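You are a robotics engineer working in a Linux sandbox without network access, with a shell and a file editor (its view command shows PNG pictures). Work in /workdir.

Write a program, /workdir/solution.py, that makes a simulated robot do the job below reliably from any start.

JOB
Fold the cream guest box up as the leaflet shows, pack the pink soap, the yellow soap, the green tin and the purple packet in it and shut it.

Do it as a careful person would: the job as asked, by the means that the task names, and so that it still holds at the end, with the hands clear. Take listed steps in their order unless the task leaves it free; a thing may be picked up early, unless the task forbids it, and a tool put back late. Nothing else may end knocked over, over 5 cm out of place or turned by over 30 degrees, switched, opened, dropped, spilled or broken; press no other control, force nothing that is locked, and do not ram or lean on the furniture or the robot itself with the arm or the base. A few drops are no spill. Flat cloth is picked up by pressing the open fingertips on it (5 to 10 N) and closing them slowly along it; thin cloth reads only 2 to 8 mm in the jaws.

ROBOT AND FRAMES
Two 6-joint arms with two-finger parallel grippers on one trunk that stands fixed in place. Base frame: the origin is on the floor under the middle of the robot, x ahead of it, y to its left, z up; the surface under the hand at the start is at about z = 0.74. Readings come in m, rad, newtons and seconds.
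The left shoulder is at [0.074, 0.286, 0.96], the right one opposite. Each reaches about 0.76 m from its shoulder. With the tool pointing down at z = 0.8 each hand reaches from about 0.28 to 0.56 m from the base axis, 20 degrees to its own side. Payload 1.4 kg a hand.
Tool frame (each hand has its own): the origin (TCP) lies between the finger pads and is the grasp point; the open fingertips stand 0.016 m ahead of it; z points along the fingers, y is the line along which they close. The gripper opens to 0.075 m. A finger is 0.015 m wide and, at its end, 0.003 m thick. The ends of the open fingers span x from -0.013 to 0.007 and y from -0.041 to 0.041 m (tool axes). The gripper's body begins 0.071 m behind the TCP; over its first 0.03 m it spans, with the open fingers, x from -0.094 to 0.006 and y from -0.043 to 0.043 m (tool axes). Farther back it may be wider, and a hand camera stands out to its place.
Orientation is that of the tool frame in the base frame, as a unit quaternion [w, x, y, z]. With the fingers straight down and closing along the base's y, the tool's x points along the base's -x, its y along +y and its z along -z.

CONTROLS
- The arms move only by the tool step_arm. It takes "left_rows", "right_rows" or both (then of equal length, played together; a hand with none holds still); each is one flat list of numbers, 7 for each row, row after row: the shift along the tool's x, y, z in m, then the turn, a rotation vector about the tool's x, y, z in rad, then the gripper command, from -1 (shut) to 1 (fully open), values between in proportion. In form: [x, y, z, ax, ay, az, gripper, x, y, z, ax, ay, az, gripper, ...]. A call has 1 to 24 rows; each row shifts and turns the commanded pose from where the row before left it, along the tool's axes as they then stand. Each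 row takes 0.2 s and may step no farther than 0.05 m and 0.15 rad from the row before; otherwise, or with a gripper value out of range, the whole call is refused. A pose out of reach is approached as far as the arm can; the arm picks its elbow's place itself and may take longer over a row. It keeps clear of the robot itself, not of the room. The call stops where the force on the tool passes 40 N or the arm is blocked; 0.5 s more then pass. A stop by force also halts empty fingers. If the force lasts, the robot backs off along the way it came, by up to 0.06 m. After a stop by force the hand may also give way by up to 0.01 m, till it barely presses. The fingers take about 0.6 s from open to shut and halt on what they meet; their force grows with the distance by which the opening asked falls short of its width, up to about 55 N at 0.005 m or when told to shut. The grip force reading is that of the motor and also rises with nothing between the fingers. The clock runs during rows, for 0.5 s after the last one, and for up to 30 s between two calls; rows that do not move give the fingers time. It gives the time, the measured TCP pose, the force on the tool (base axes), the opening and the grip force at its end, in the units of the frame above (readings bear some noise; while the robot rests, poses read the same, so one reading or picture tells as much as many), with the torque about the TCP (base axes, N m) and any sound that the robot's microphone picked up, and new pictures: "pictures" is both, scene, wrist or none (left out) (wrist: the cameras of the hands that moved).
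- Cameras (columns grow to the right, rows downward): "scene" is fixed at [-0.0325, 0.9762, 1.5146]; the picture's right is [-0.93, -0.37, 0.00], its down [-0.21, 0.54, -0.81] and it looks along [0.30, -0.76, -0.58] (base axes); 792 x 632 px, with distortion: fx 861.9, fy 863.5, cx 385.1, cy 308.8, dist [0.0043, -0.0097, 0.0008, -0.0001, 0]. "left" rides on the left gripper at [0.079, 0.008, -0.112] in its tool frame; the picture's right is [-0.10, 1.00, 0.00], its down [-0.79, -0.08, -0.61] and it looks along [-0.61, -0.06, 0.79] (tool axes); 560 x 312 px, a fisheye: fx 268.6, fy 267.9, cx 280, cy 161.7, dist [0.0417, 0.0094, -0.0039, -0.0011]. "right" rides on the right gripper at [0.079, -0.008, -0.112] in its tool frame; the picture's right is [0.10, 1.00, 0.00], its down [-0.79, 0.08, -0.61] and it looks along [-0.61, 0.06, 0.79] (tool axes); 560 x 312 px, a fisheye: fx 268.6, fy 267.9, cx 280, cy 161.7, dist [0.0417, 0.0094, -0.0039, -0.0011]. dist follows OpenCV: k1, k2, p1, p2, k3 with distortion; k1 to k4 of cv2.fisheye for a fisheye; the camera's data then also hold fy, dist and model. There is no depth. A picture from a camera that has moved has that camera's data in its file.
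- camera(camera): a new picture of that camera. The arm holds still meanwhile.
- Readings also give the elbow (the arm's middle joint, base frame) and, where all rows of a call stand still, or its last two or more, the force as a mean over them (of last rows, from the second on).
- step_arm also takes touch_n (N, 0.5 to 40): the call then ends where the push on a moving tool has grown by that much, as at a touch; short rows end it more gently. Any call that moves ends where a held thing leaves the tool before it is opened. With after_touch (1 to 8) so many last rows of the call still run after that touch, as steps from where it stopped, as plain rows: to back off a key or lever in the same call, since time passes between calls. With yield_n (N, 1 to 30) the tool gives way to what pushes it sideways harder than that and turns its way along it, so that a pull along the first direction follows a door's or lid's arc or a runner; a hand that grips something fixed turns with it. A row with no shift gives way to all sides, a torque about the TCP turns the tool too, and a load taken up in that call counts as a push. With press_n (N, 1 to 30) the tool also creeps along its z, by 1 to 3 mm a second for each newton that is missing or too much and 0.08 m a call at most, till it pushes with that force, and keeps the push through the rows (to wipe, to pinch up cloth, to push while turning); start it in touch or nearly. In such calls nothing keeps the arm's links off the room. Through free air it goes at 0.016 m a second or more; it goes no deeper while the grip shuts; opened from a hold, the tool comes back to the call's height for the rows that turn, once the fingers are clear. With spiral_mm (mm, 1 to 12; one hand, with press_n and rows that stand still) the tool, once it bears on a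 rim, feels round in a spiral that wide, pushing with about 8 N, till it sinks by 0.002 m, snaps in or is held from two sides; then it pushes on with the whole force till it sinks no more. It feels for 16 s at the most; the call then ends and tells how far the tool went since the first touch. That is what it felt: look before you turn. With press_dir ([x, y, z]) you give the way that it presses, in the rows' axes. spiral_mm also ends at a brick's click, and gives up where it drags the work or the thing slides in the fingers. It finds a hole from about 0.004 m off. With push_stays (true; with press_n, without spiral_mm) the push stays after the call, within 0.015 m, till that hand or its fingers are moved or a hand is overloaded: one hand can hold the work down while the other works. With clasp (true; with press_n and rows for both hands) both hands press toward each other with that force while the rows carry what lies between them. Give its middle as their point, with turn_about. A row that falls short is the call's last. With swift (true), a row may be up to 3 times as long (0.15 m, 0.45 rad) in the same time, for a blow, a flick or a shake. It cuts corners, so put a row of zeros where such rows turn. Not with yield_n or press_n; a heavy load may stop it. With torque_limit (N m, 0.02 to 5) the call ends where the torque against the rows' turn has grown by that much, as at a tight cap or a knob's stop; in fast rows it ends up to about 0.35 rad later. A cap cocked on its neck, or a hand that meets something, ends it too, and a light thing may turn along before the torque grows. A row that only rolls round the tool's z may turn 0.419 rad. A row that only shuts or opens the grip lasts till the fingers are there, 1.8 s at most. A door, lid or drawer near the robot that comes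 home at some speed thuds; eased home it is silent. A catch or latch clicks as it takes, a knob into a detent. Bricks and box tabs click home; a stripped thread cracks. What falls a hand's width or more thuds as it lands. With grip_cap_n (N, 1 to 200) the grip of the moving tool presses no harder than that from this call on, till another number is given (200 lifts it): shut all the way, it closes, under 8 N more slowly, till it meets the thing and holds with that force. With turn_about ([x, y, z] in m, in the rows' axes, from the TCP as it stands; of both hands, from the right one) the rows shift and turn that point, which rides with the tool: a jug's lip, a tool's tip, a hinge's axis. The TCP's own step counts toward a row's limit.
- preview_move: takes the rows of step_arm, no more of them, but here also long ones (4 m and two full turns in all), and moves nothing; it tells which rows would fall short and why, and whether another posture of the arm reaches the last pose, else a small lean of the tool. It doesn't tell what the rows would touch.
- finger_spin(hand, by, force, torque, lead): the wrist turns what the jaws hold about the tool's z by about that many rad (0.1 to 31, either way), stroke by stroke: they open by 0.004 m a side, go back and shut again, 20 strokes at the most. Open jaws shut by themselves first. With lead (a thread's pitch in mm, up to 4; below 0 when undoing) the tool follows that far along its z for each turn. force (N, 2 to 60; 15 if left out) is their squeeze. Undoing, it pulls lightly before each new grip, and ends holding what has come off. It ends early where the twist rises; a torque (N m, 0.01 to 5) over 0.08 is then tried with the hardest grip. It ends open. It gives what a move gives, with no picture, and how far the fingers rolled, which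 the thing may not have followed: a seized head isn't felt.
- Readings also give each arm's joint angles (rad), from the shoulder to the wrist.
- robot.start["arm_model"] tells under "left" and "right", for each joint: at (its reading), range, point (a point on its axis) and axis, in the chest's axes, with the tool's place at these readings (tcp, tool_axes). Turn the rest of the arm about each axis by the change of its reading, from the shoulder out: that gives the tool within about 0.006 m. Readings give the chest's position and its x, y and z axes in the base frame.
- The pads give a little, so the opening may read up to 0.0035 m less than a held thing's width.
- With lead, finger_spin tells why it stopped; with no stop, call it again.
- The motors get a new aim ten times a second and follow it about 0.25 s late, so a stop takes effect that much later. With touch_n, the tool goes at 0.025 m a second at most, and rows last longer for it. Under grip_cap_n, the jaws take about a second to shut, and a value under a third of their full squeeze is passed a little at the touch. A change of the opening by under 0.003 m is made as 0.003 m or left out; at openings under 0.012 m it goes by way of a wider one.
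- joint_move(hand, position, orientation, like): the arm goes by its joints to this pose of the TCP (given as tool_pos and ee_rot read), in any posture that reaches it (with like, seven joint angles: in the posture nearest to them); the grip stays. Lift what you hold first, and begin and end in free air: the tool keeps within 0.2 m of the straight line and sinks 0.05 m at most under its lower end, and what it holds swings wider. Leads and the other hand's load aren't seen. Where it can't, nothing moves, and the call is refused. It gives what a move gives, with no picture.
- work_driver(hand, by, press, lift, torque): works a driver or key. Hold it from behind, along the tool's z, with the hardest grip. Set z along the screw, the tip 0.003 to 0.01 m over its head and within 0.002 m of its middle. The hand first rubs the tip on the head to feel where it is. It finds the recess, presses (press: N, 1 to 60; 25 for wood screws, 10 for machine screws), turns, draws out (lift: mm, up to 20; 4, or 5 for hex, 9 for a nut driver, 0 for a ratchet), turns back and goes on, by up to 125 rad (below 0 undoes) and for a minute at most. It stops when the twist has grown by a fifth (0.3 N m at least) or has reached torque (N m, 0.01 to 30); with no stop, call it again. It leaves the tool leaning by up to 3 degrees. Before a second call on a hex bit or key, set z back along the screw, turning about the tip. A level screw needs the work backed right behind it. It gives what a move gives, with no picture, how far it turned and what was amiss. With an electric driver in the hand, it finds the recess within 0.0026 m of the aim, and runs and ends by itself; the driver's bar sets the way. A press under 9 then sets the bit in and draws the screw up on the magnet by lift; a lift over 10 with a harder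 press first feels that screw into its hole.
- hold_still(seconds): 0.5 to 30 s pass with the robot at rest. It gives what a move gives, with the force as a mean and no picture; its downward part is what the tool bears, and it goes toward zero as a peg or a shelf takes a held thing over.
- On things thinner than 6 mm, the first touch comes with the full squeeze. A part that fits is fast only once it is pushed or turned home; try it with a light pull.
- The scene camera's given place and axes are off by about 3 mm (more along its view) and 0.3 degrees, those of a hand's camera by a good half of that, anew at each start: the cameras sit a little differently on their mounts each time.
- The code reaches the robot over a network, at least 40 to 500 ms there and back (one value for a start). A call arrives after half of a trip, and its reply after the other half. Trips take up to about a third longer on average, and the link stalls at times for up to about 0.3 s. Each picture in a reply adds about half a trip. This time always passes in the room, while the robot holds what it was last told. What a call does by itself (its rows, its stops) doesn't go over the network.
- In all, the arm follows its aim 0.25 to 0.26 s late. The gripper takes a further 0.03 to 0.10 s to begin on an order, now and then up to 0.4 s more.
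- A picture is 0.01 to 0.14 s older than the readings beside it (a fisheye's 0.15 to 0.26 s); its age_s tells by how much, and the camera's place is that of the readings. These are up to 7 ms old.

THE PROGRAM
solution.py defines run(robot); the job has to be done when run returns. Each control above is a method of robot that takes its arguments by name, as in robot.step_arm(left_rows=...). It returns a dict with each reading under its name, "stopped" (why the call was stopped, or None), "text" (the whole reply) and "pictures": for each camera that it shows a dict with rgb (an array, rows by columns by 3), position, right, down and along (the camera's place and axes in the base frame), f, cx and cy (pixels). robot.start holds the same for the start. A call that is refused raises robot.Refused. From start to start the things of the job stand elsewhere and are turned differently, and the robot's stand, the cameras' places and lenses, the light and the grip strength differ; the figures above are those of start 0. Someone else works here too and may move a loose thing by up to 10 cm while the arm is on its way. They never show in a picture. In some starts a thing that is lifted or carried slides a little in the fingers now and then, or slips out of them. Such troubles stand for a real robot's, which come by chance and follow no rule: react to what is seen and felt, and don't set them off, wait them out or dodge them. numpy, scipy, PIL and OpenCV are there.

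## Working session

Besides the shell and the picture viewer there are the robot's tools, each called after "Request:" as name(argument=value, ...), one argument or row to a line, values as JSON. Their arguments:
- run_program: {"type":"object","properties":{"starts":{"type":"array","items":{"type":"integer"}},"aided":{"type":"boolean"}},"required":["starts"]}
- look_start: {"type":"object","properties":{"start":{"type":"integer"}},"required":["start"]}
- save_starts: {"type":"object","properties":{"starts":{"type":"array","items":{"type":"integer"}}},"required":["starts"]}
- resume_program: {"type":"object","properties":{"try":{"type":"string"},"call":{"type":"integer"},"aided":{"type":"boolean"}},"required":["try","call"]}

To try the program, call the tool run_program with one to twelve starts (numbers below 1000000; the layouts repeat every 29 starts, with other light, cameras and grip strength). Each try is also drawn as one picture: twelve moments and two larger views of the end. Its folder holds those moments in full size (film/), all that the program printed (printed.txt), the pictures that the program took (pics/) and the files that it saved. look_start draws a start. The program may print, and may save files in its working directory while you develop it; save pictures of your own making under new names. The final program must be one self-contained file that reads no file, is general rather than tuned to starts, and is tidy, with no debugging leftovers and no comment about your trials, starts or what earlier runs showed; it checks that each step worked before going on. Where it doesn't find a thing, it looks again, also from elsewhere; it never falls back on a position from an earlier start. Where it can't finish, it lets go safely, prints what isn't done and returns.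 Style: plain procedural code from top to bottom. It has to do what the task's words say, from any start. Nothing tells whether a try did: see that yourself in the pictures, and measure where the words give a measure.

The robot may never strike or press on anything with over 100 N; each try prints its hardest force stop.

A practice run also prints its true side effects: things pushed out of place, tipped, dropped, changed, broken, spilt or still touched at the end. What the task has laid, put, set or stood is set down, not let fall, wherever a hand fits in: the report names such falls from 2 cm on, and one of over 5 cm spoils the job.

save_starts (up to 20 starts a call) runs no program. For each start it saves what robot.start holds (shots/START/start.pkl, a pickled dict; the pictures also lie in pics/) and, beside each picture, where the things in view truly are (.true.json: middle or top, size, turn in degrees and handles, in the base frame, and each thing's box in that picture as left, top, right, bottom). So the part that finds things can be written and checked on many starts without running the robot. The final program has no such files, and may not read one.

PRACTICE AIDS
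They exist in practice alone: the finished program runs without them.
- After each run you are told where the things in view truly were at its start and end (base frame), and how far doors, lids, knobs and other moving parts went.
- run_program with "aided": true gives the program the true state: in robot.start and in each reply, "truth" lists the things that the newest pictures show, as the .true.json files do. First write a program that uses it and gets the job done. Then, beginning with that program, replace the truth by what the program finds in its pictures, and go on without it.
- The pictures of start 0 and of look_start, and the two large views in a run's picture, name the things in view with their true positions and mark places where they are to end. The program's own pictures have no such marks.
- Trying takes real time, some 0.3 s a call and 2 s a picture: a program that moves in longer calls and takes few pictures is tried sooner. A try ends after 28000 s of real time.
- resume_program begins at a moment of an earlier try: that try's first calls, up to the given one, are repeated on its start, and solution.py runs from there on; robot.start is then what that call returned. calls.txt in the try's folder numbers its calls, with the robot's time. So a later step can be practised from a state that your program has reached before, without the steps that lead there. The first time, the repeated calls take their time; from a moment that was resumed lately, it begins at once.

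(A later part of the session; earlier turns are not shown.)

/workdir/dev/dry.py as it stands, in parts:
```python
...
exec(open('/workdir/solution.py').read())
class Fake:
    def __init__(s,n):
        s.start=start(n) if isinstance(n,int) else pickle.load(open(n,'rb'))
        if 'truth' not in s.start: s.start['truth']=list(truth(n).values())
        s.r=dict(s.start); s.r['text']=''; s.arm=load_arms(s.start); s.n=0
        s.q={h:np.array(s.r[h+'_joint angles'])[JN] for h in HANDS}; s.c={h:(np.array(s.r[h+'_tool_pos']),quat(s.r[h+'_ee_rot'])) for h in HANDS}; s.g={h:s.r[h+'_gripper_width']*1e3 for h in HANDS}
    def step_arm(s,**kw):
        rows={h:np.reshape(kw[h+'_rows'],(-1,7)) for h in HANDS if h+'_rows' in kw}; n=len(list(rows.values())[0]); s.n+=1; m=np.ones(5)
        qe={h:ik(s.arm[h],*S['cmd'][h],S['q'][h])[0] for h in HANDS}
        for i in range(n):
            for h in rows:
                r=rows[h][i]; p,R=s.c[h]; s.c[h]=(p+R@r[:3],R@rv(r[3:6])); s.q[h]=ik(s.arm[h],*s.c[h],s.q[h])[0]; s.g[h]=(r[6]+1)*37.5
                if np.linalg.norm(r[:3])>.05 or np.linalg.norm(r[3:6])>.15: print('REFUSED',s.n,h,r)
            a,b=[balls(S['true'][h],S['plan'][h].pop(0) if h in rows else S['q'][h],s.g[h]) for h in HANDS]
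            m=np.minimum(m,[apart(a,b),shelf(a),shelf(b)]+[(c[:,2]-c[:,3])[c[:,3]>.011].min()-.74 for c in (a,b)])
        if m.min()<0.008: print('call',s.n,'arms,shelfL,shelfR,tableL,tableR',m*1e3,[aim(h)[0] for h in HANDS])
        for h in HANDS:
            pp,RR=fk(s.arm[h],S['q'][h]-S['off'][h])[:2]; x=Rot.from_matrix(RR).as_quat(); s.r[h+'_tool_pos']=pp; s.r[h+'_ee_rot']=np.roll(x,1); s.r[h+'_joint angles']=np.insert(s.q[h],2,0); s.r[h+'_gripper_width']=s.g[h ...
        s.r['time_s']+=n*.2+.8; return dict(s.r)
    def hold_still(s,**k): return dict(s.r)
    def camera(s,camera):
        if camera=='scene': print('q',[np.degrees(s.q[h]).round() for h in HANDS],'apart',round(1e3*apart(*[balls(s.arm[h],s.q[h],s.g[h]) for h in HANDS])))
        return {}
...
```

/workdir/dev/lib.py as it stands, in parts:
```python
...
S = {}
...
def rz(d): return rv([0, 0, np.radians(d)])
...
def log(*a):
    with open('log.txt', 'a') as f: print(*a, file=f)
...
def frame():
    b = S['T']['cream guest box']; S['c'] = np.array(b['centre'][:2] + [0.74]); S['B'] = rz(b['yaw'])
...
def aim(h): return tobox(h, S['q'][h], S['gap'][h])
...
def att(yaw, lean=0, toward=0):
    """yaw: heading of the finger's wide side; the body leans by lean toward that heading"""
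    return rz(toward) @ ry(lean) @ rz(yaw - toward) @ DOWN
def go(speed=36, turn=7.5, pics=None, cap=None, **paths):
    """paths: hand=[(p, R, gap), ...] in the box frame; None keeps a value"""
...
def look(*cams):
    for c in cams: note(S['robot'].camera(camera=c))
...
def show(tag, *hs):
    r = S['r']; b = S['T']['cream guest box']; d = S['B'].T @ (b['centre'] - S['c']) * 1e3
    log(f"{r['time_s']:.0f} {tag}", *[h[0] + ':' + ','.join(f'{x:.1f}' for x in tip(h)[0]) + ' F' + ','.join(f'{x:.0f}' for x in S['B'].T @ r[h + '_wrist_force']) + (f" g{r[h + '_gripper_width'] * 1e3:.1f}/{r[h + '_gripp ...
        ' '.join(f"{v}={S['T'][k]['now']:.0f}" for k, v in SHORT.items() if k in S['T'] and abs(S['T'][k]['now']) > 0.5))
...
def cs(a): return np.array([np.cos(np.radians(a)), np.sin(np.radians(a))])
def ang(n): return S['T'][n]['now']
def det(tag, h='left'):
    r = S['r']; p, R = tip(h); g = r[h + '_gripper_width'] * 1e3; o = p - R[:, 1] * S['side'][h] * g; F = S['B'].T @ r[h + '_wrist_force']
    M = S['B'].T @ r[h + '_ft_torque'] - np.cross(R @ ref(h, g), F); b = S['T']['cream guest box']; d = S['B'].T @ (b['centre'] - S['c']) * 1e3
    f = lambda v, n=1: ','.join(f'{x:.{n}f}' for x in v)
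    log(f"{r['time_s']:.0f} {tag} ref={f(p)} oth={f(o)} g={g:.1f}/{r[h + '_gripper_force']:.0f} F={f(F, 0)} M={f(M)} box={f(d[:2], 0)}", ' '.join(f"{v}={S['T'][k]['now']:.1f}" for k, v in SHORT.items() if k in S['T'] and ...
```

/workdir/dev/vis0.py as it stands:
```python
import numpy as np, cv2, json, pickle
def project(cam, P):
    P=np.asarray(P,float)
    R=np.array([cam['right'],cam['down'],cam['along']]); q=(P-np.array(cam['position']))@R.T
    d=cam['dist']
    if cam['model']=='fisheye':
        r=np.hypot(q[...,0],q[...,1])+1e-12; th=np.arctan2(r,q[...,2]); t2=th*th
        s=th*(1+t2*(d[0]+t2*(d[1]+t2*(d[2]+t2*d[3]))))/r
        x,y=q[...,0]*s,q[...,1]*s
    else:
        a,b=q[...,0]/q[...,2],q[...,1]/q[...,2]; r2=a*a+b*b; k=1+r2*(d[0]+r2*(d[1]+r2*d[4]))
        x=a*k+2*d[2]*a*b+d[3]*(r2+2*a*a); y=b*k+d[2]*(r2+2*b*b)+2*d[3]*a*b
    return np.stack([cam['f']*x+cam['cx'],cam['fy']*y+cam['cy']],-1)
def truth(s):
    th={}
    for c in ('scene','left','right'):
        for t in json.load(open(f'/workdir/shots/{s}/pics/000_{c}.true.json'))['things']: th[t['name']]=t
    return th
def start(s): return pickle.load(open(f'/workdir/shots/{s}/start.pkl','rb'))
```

Request:
resume_program(
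  try="027_start0",
  call=48,
  aided=true,
)

```text
start 0: the program ran to its end; ended at 153 s after 21 calls; force stops 0; side effects: none; picture: runs/029_start0/film.png
truly, at the start (base frame, m): cream guest box middle [0.377, 0.099, 0.741], turned -10.0 degrees; pink soap middle [0.31, -0.202, 0.756], turned -114.0 degrees; cream guest box inside top [0.377, 0.101, 0.743], turned -10.0 degrees; yellow soap middle [0.277, -0.279, 0.756], turned -114.0 degrees; green tin middle [0.38, -0.232, 0.755], turned -114.0 degrees; purple packet middle [0.346, -0.309, 0.756], turned -114.0 degrees; cream guest box left front ear middle [0.257, 0.032, 0.741], turned to -0.0 degrees (shut 90.0, open 0.0); cream guest box left side middle [0.272, 0.118, 0.741], turned to 0.0 degrees (shut 90.0, open 0.0); cream guest box front wall middle [0.362, 0.014, 0.741], turned to -0.0 degrees (shut 90.0, open 0.0); cream guest box wall top middle [0.358, -0.008, 0.741], turned to -0.0 degrees (shut 90.0, open 0.0); cream guest box inner wall middle [0.354, -0.03, 0.741], turned to 0.0 degrees (shut 90.0, open 0.0); cherry wood tray middle [0.328, -0.256, 0.746], turned -114.0 degrees; cream guest box left back ear middle [0.287, 0.202, 0.741], turned to 0.0 degrees (shut 90.0, open 0.0); cream guest box back wall middle [0.392, 0.184, 0.741], turned to -0.0 degrees (shut 90.0, open 0.0); cream guest box right front ear middle [0.466, -0.005, 0.741], turned to -0.0 degrees (shut 90.0, open 0.0); cream guest box right side middle [0.481, 0.081, 0.741], turned to 0.0 degrees (shut 90.0, open 0.0)
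truly, at the end (base frame, m): cream guest box middle [0.367, 0.099, 0.742], turned -11.0 degrees; pink soap middle [0.31, -0.202, 0.756], turned -114.0 degrees; cream guest box inside top [0.367, 0.101, 0.743], turned -11.0 degrees; yellow soap middle [0.277, -0.279, 0.756], turned -114.0 degrees; green tin middle [0.38, -0.232, 0.755], turned -114.0 degrees; purple packet middle [0.346, -0.309, 0.756], turned -114.0 degrees; cream guest box right side middle [0.453, 0.083, 0.761], turned to 86.0 degrees (shut 90.0, open 0.0); cream guest box right back ear middle [0.472, 0.166, 0.761], turned to -9.3 degrees (shut 90.0, open 0.0); cream guest box right front ear middle [0.441, -0.003, 0.761], turned to -9.0 degrees (shut 90.0, open 0.0); cream guest box back wall middle [0.383, 0.184, 0.742], turned to 0.0 degrees (shut 90.0, open 0.0); cream guest box front wall middle [0.351, 0.014, 0.742], turned to 0.1 degrees (shut 90.0, open 0.0); cream guest box wall top middle [0.347, -0.008, 0.742], turned to -0.0 degrees (shut 90.0, open 0.0); cream guest box inner wall middle [0.343, -0.03, 0.742], turned to -0.0 degrees (shut 90.0, open 0.0); cream guest box left side middle [0.28, 0.115, 0.761], turned to 85.1 degrees (shut 90.0, open 0.0); cream guest box right lid wing middle [0.493, 0.248, 0.742], turned to 0.0 degrees (shut 90.0, open 0.0); cream guest box left back ear middle [0.293, 0.2, 0.76], turned to -8.0 degrees (shut 90.0, open 0.0)
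truly, parts that move: cream guest box left front ear turns from 90 (shut) to 0 (open) degrees: -0 at the start, -26.3 to -0 on the way, -7.8 at the end; cream guest box left side turns from 90 (shut) to 0 (open) degrees: 0 at the start, 0 to 147.7 on the way, 85.1 at the end; cream guest box front wall turns from 90 (shut) to 0 (open) degrees: -0 at the start, -0 to 0.1 on the way, 0.1 at the end; cream guest box wall top turns from 90 (shut) to 0 (open) degrees: -0 at the start, -0 to -0 on the way, -0 at the end; cream guest box inner wall turns from 90 (shut) to 0 (open) degrees: 0 at the start, 0 to 0 on the way, -0 at the end; cream guest box left back ear turns from 90 (shut) to 0 (open) degrees: 0 at the start, -26.8 to 0 on the way, -8 at the end; cream guest box back wall turns from 90 (shut) to 0 (open) degrees: -0 at the start, -0 to 0.1 on the way, 0 at the end; cream guest box right front ear turns from 90 (shut) to 0 (open) degrees: -0 at the start, -28.3 to -0 on the way, -9 at the end
```

```bash
cd /workdir; for d in runs/029*; do cut -c1-150 $d/log.txt; echo; done
```

```text
122 pin ref=-39.3,0.7,3.2 oth=-113.9,0.3,3.7 g=74.6/0 F=1,2,25 M=-0.1,-0.1,-0.1 box=0,0 LS=60.4 RS=60.6
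124 90 ref=-42.1,-2.0,5.3 oth=-71.2,-1.9,22.3 g=33.7/0 F=-2,1,25 M=-0.2,-0.3,-0.0 box=-2,-0 LS=135.6 RS=60.5 lfe=-3.1 lbe=-3.0
125 g 27 ref=-47.0,-1.8,5.6 oth=-70.3,-1.8,20.0 g=27.4/4 F=-3,0,25 M=-0.1,-0.3,-0.0 box=-2,-0 LS=139.6 RS=60.5 lfe=-10.7 lbe=-10.7
127 g 20 ref=-53.2,-1.5,5.6 oth=-71.0,-1.6,17.3 g=21.3/5 F=-4,0,24 M=-0.1,-0.0,-0.0 box=-2,-0 LS=142.4 RS=60.5 lfe=-17.4 lbe=-17.4
128 g 13 ref=-58.1,-1.2,7.4 oth=-70.1,-1.4,15.7 g=14.6/6 F=-2,-1,22 M=-0.1,0.3,-0.0 box=-2,-0 LS=146.0 RS=60.5 lfe=-21.1 lbe=-21.3
129 g 8 ref=-62.5,-1.5,9.9 oth=-69.6,-1.7,15.0 g=8.7/9 F=-2,-1,23 M=-0.1,0.2,-0.1 box=-2,-0 LS=147.5 RS=60.5 lfe=-25.5 lbe=-25.9
132 rel ref=-58.9,0.3,3.2 oth=-127.3,-1.1,11.9 g=69.0/0 F=-1,-1,27 M=-0.1,-0.1,-0.0 box=-2,-0 LS=85.2 RS=60.5 lfe=-7.8 lbe=-8.0
135 free ref=-34.1,-0.7,58.4 oth=-103.6,-1.1,61.4 g=69.5/0 F=1,0,-1 M=-0.1,-0.0,0.0 box=0,0 LS=85.2 RS=60.5 lfe=-7.8 lbe=-8.0
139 pin ref=38.2,-2.6,5.0 oth=110.6,-2.3,5.5 g=72.4/0 F=-1,0,26 M=0.0,-0.0,-0.0 box=0,0 LS=85.2 RS=60.5 lfe=-7.8 lbe=-8.0
141 90 ref=38.2,-0.6,4.9 oth=68.1,-0.4,21.7 g=34.3/0 F=2,1,24 M=0.0,0.1,-0.0 box=0,0 LS=85.2 RS=135.1 lfe=-7.8 rfe=-1.9 lbe=-8.0 rbe=-1.9
143 g 27 ref=43.0,-0.8,4.7 oth=67.0,-0.4,19.0 g=27.9/4 F=1,0,21 M=-0.0,-0.3,0.0 box=0,0 LS=85.1 RS=139.9 lfe=-7.8 rfe=-11.2 lbe=-8.0 rbe=-11.1
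144 g 22 ref=45.6,-0.5,5.7 oth=65.1,-0.2,17.5 g=22.8/5 F=1,-2,21 M=0.1,-0.4,0.0 box=0,0 LS=85.1 RS=144.8 lfe=-7.8 rfe=-17.4 lbe=-8.0 rbe=-17.6
146 g 17 ref=48.7,-1.0,7.2 oth=63.9,-0.6,16.7 g=17.9/6 F=2,2,21 M=-0.0,-0.3,-0.1 box=-1,-1 LS=85.1 RS=147.0 lfe=-7.8 rfe=-23.5 lbe=-8.0 rbe=-23.7
147 g 13 ref=51.6,-1.1,8.5 oth=63.4,-0.8,16.0 g=13.9/6 F=3,1,20 M=0.0,-0.3,-0.1 box=-1,-1 LS=85.1 RS=148.5 lfe=-7.8 rfe=-27.8 lbe=-8.0 rbe=-27.9
150 rel ref=49.0,-2.4,4.9 oth=118.3,-2.6,10.8 g=69.5/0 F=-2,1,24 M=0.1,-0.1,-0.0 box=-1,-1 LS=85.1 RS=86.0 lfe=-7.8 rfe=-9.0 lbe=-8.0 rbe=-9.3
153 free ref=41.0,0.5,61.0 oth=110.8,0.4,65.6 g=69.9/0 F=-1,2,-1 M=-0.0,-0.0,0.1 box=-1,-1 LS=85.1 RS=86.0 lfe=-7.8 rfe=-9.0 lbe=-8.0 rbe=-9.3
```

```bash
cd /workdir
cat > dev/e5.py <<'E'
T2=1.35
def flapfns(h,o,out,yaw):
    u=np.r_[cs(out),0]; S['side'][h]=-np.sign(att(yaw)[:,1]@u)
    return lambda d,z=2.7:np.r_[o,z]-d*u
def up(h,z=60):
    p=aim(h)[0]; go(**{h:[([p[0],p[1],max(z,p[2])],N,N,[0,0,0])]})
def pinch(h,name,o,out,yaw,L,lean=36,press=27,d=10):
    frame(); P=flapfns(h,o,out,yaw); G=lambda w,**k:go(**{h:w},**k)
    def at(a,d,gap,F=None):
        e=np.array([d,-3.4])+L*cs(a); return (P(d),att(yaw,-np.degrees(np.arctan2(e[1],e[0])),out),gap,F)
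    G([(P(d+4,60),att(yaw,np.degrees(3.4/(d+L+4)),out),d+L+10),(P(d+4,12),)])
    G([(P(d+4),),(N,N,N,[0,0,-3])],speed=4)
    B=np.r_[-1.5*cs(out),0]; g=d+L
    G([at(0,d+2,g),(N,),(N,),(N,N,N,B+[0,0,-press]),at(1.2,d,g)])
    for i in range(4):
        if S['r'][h+'_gripper_force']>15: break
        g-=3.1; G([(P(max(g-L+2,0)),N,g),(N,)])
    f=S['r'][h+'_gripper_force']
    G([at(lean,max(g-L+3,0),g,B+[0,0,-24])],turn=4); det(f'lift {f:.0f}',h)
    G([at(lean-20,max(g-L+3,0),g,B+[0,0,-24]),(N,N,g+10),(N,),(N,N,N,[0,0,0]),(P(d,10),)])
def stroke(h,name,o,out,yaw,L,lean,top,a0,extra=0):
    frame(); P=flapfns(h,o,out,yaw); G=lambda w,**k:go(**{h:w},**k)
    d=min(L+8,69-L*cs(a0)[0])
    def gh(a,l,d):
        e=L*cs(a)+T2*cs(a-90)-[-d,T2]; g,k=e@cs(l),e@cs(l+90)
        return (g if a-l<90 else g-k/np.tan(np.radians(a-l))),k
    g0,h0=gh(a0,-1,d); free=gh(lean+55,lean,d-4)[1]<h0
    G([(P(d,10),att(yaw,1,out),min(75,g0+8))]); G([(P(d),),(N,N,N,[0,0,-3]),(N,N,N,[0,0,-12])],speed=4)
    w=[(N,N,g0-1),(N,)]; a=a0
    for l in np.linspace(-1,lean,9)[1:]:
        if a-l<52: d-=1.3
        else: h0+=1
        A=np.arange(l,l+90,.5); a=min(top,A[np.argmin([abs(gh(x,l,d)[1]-h0) for x in A])]); g=gh(a,l,d)[0]-3
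        w.append((P(d),att(yaw,-l,out),g))
    if free:
        a=top; g1=gh(top,lean,d)[0]-1-extra; w+=[(N,N,N,[0,0,-25])]+[(P(d-extra*s*.8),N,g+(g1-g)*s) for s in (.25,.5,.75,1)]; g=g1
    G(w+[(N,)]); det(f'stroke {a0:.0f}->{a:.0f} g{g:.0f} d{d:.0f}',h)
    G([(N,att(yaw,-lean+6,out),min(75,g+12)),(N,att(yaw,-lean+13,out),min(75,g+24)),(N,att(yaw,-2,out),max(65,min(75,g+36)),[0,0,0]),(P(d,10),)])
def fold(h,name,o,out,yaw,L,want,top,extra=0):
    if ang(name)<7: pinch(h,name,o,out,yaw,L)
    for i in range(5):
        a=ang(name)
        if a>want: break
        stroke(h,name,o,out,yaw,L,32,top,a,extra*(a>50))
    up(h); show('folded')
def carry(sg,x,y,yaw,h='left'):
    frame(); S['side'][h]=0; l=90-ang('left side' if sg<0 else 'right side'); R=att(-90,l,90-90*sg); p=np.array([sg*(86.5+14*np.tan(np.radians(l))),0,15])
    go(**{h:[(p-45*R[:,2],R,24),(p,),(N,N,0),(N,),(N,),(N,)]},cap=15)
    c0,B0=S['c'],S['B']; y0=np.degrees(np.arctan2(B0[1,0],B0[0,0])); t=B0.T@(np.array([x,y,.74])-c0)*1e3
    go(**{h:[(t*s+rz((yaw-y0)*s)@p+[0,0,3*(s<1)],rz((yaw-y0)*s)@R) for s in (0,.25,.5,.75,.99,1)]+[(N,N,24),(N,),(N,)]},speed=20,cap=200); up(h); log('carried',S['T']['cream guest box']['centre'],S['T']['cream guest box']['yaw']); frame()
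def ear(sx,sy,h='left',top=155):
    frame(); H=np.array([86.5*sx,63*sy]); M=np.array([-sx,sy]); A=H+M*[58,-8]; yaw=90*sy
    S['side'][h]=np.sign(att(yaw)[0,1]*-sx)
    def at(b,z=2.7,F=N):
        v=H+M*b-A; out=np.degrees(np.arctan2(v[1],v[0])); n=np.linalg.norm(v); l=np.degrees(np.arctan2(12,n))
        return ([*A,z],att(out+90*sx*sy,-l,out),np.hypot(n,12),F)
    go(**{h:[at([-9,17],60),at([-9,17],12)]}); go(**{h:[at([-9,17]),(N,N,N,[0,0,-3]),(N,N,N,[0,0,-15])]},speed=4)
    B=lambda e:22*cs(e)[::-1]+T2*cs(e-90)[::-1]+[12*(e>90),0]
    go(**{h:[at([0,18])]+[at(B(e)) for e in (20,40,60,80,95,110,125,140,top)]+[(N,)]}); det('ear',h)
    go(**{h:[at(B(e)) for e in (130,105,70)]+[(N,N,N,[0,0,0]),at(B(70),60)]}); show('ear')
def main(robot):
    fold('left','left side',[-86.5,0],180,-90,39.3,82,148,8); carry(-1,.37,.15,-30); look('scene')
    fold('left','right side',[86.5,0],0,-90,39.3,82,148,8)
    ear(1,-1); ear(-1,-1); go(left=[([0,0,70],att(0))]); ear(-1,1); ear(1,1); look('scene')
E
cat dev/lib.py dev/e5.py > solution.py; python3 dev/dry.py 0 | tail -30
```

```text
Still running in the background as job /tmp/bash_jobs.1000/bde2db41cdea (pid 3982).
```

```bash
cd /workdir; kill -- -$(cat /tmp/bash_jobs.1000/bde2db41cdea/pid); python3 - <<'E'
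import re
s=open('dev/e5.py').read()
s=s.replace("l=90-ang('left side' if sg<0 else 'right side')","l=min(30,90-ang('left side' if sg<0 else 'right side'))")
s=s.replace("speed=20,cap=200); up(h);","speed=20,cap=200); up(h); fake(x,y,yaw);")
open('dev/e5.py','w').write(s)
open('dev/lib.py','a').write("def fake(x,y,yaw):\n    if hasattr(S['robot'],'dry'): S['T']['cream guest box'].update(centre=[x,y,.741],yaw=yaw)\n")
s=open('dev/dry.py').read().replace("class Fake:","class Fake:\n    dry=1")
open('dev/dry.py','w').write(s)
s=open('dev/lib.py').read().replace("hasattr(S['robot'],'dry')","type(S['robot']).__name__=='Fake'")
open('dev/lib.py','w').write(s)
E
cat dev/lib.py dev/e5.py > solution.py; timeout 100 python3 dev/dry.py 0 | tail -30
```

```text
call 31 arms,shelfL,shelfR,tableL,tableR [243.    0.8 184.   50.6 297.8] [array([-94.6,   0. ,  15. ]), array([  -4. , -408.5,  241.2])]
q [array([ 35., -10., 165.,  -3.,  92., -88.]), array([-0.,  4., 96., 80., 90., -1.])] apart 389
q [array([ 11.,  25., 114.,  27.,  91.,  92.]), array([-0.,  4., 96., 80., 90., -1.])] apart 348
calls 80 time 174
```

Request:
run_program(
  starts=[0,7],
  aided=true,
)

```text
start 0: the program ran to its end; ended at 196 s after 79 calls; force stops 0; side effects: none; picture: runs/030_start0/film.png
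truly, at the start (base frame, m): cream guest box middle [0.377, 0.099, 0.741], turned -10.0 degrees; pink soap middle [0.31, -0.202, 0.756], turned -114.0 degrees; cream guest box inside top [0.377, 0.101, 0.743], turned -10.0 degrees; yellow soap middle [0.277, -0.279, 0.756], turned -114.0 degrees; green tin middle [0.38, -0.232, 0.755], turned -114.0 degrees; purple packet middle [0.346, -0.309, 0.756], turned -114.0 degrees; cream guest box left front ear middle [0.257, 0.032, 0.741], turned to -0.0 degrees (shut 90.0, open 0.0); cream guest box left side middle [0.272, 0.118, 0.741], turned to 0.0 degrees (shut 90.0, open 0.0); cream guest box front wall middle [0.362, 0.014, 0.741], turned to -0.0 degrees (shut 90.0, open 0.0); cream guest box wall top middle [0.358, -0.008, 0.741], turned to -0.0 degrees (shut 90.0, open 0.0); cream guest box inner wall middle [0.354, -0.03, 0.741], turned to 0.0 degrees (shut 90.0, open 0.0); cherry wood tray middle [0.328, -0.256, 0.746], turned -114.0 degrees; cream guest box left back ear middle [0.287, 0.202, 0.741], turned to 0.0 degrees (shut 90.0, open 0.0); cream guest box back wall middle [0.392, 0.184, 0.741], turned to -0.0 degrees (shut 90.0, open 0.0); cream guest box right front ear middle [0.466, -0.005, 0.741], turned to -0.0 degrees (shut 90.0, open 0.0); cream guest box right side middle [0.481, 0.081, 0.741], turned to 0.0 degrees (shut 90.0, open 0.0)
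truly, at the end (base frame, m): cream guest box middle [0.338, 0.178, 0.742], turned -32.0 degrees; pink soap middle [0.31, -0.202, 0.756], turned -114.0 degrees; cream guest box inside top [0.339, 0.179, 0.743], turned -32.0 degrees; yellow soap middle [0.277, -0.279, 0.756], turned -114.0 degrees; green tin middle [0.38, -0.232, 0.755], turned -114.0 degrees; purple packet middle [0.346, -0.309, 0.756], turned -114.0 degrees; cream guest box back wall middle [0.384, 0.251, 0.742], turned to 0.0 degrees (shut 90.0, open 0.0); cream guest box right back ear middle [0.472, 0.195, 0.747], turned to 0.3 degrees (shut 90.0, open 0.0); cream guest box right side middle [0.428, 0.122, 0.747], turned to 16.2 degrees (shut 90.0, open 0.0); cream guest box lid middle [0.426, 0.32, 0.742], turned to -0.0 degrees (shut 90.0, open 0.0); cream guest box right lid wing middle [0.51, 0.271, 0.742], turned to 0.0 degrees (shut 90.0, open 0.0); cream guest box left back ear middle [0.3, 0.302, 0.757], turned to -1.9 degrees (shut 90.0, open 0.0); cream guest box left side middle [0.255, 0.23, 0.758], turned to 54.9 degrees (shut 90.0, open 0.0); cream guest box front wall middle [0.292, 0.105, 0.742], turned to 0.8 degrees (shut 90.0, open 0.0); cream guest box right front ear middle [0.381, 0.048, 0.747], turned to 1.2 degrees (shut 90.0, open 0.0); cream guest box left lid wing middle [0.346, 0.373, 0.742], turned to 0.1 degrees (shut 90.0, open 0.0)
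truly, parts that move: cream guest box left front ear turns from 90 (shut) to 0 (open) degrees: -0 at the start, -14.9 to 0.4 on the way, -2.3 at the end; cream guest box left side turns from 90 (shut) to 0 (open) degrees: 0 at the start, 0 to 141.5 on the way, 54.9 at the end; cream guest box front wall turns from 90 (shut) to 0 (open) degrees: -0 at the start, -0 to 1.2 on the way, 0.8 at the end; cream guest box wall top turns from 90 (shut) to 0 (open) degrees: -0 at the start, -0 to -0 on the way, -0 at the end; cream guest box inner wall turns from 90 (shut) to 0 (open) degrees: 0 at the start, 0 to 0 on the way, -0 at the end; cream guest box left back ear turns from 90 (shut) to 0 (open) degrees: 0 at the start, -14.9 to 0.4 on the way, -1.9 at the end; cream guest box back wall turns from 90 (shut) to 0 (open) degrees: -0 at the start, -0.1 to 0.1 on the way, 0 at the end; cream guest box right front ear turns from 90 (shut) to 0 (open) degrees: -0 at the start, -0 to 1.3 on the way, 1.2 at the end

start 7: the program ran to its end; ended at 168 s after 79 calls; force stops 0; side effects: guest box is still touched; guest box back is still touched; picture: runs/030_start7/film.png
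truly, at the start (base frame, m): cream guest box middle [0.403, 0.089, 0.741], turned 25.0 degrees; pink soap middle [0.398, -0.178, 0.756], turned -123.0 degrees; cream guest box inside top [0.403, 0.091, 0.743], turned 25.0 degrees; yellow soap middle [0.352, -0.249, 0.756], turned -123.0 degrees; green tin middle [0.462, -0.219, 0.755], turned -123.0 degrees; purple packet middle [0.416, -0.29, 0.756], turned -123.0 degrees; cream guest box left side middle [0.307, 0.045, 0.741], turned to 0.0 degrees (shut 90.0, open 0.0); cream guest box left back ear middle [0.272, 0.123, 0.741], turned to 0.0 degrees (shut 90.0, open 0.0); cherry wood tray middle [0.407, -0.234, 0.746], turned -123.0 degrees; cream guest box back wall middle [0.368, 0.168, 0.741], turned to -0.0 degrees (shut 90.0, open 0.0); cream guest box left front ear middle [0.344, -0.034, 0.741], turned to -0.0 degrees (shut 90.0, open 0.0); cream guest box front wall middle [0.439, 0.011, 0.741], turned to -0.0 degrees (shut 90.0, open 0.0); cream guest box wall top middle [0.449, -0.01, 0.741], turned to -0.0 degrees (shut 90.0, open 0.0); cream guest box left lid wing middle [0.245, 0.203, 0.741], turned to 0.0 degrees (shut 90.0, open 0.0); cream guest box inner wall middle [0.458, -0.03, 0.741], turned to 0.0 degrees (shut 90.0, open 0.0); cream guest box lid middle [0.334, 0.241, 0.741], turned to 0.0 degrees (shut 90.0, open 0.0)
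truly, at the end (base frame, m): cream guest box middle [0.443, 0.128, 0.741], turned 26.0 degrees; pink soap middle [0.398, -0.178, 0.756], turned -123.0 degrees; cream guest box inside top [0.442, 0.13, 0.743], turned 26.0 degrees; yellow soap middle [0.352, -0.249, 0.756], turned -123.0 degrees; green tin middle [0.462, -0.219, 0.755], turned -123.0 degrees; purple packet middle [0.416, -0.29, 0.756], turned -123.0 degrees; cream guest box back wall middle [0.404, 0.205, 0.741], turned to 0.1 degrees (shut 90.0, open 0.0); cream guest box left back ear middle [0.31, 0.158, 0.745], turned to -0.0 degrees (shut 90.0, open 0.0); cream guest box left side middle [0.348, 0.081, 0.745], turned to 10.8 degrees (shut 90.0, open 0.0); cream guest box lid middle [0.368, 0.278, 0.742], turned to -0.0 degrees (shut 90.0, open 0.0); cream guest box left lid wing middle [0.281, 0.237, 0.742], turned to 0.2 degrees (shut 90.0, open 0.0); cream guest box right back ear middle [0.499, 0.251, 0.745], turned to 0.1 degrees (shut 90.0, open 0.0); cream guest box front wall middle [0.481, 0.051, 0.742], turned to 0.1 degrees (shut 90.0, open 0.0); cream guest box right side middle [0.537, 0.175, 0.745], turned to 11.7 degrees (shut 90.0, open 0.0); cream guest box left front ear middle [0.387, 0.003, 0.745], turned to -0.1 degrees (shut 90.0, open 0.0); cream guest box right lid wing middle [0.453, 0.323, 0.742], turned to 0.1 degrees (shut 90.0, open 0.0)
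truly, parts that move: cream guest box left side turns from 90 (shut) to 0 (open) degrees: 0 at the start, 0 to 37.1 on the way, 10.8 at the end; cream guest box left back ear turns from 90 (shut) to 0 (open) degrees: 0 at the start, 0 to 0 on the way, -0 at the end; cream guest box back wall turns from 90 (shut) to 0 (open) degrees: -0 at the start, -0 to 0.1 on the way, 0.1 at the end; cream guest box left front ear turns from 90 (shut) to 0 (open) degrees: -0 at the start, -0.1 to -0 on the way, -0.1 at the end; cream guest box front wall turns from 90 (shut) to 0 (open) degrees: -0 at the start, -0 to 0.1 on the way, 0.1 at the end; cream guest box wall top turns from 90 (shut) to 0 (open) degrees: -0 at the start, -0 to -0 on the way, -0 at the end; cream guest box left lid wing turns from 90 (shut) to 0 (open) degrees: 0 at the start, 0 to 0.2 on the way, 0.2 at the end; cream guest box inner wall turns from 90 (shut) to 0 (open) degrees: 0 at the start, 0 to 0 on the way, -0 at the end
```

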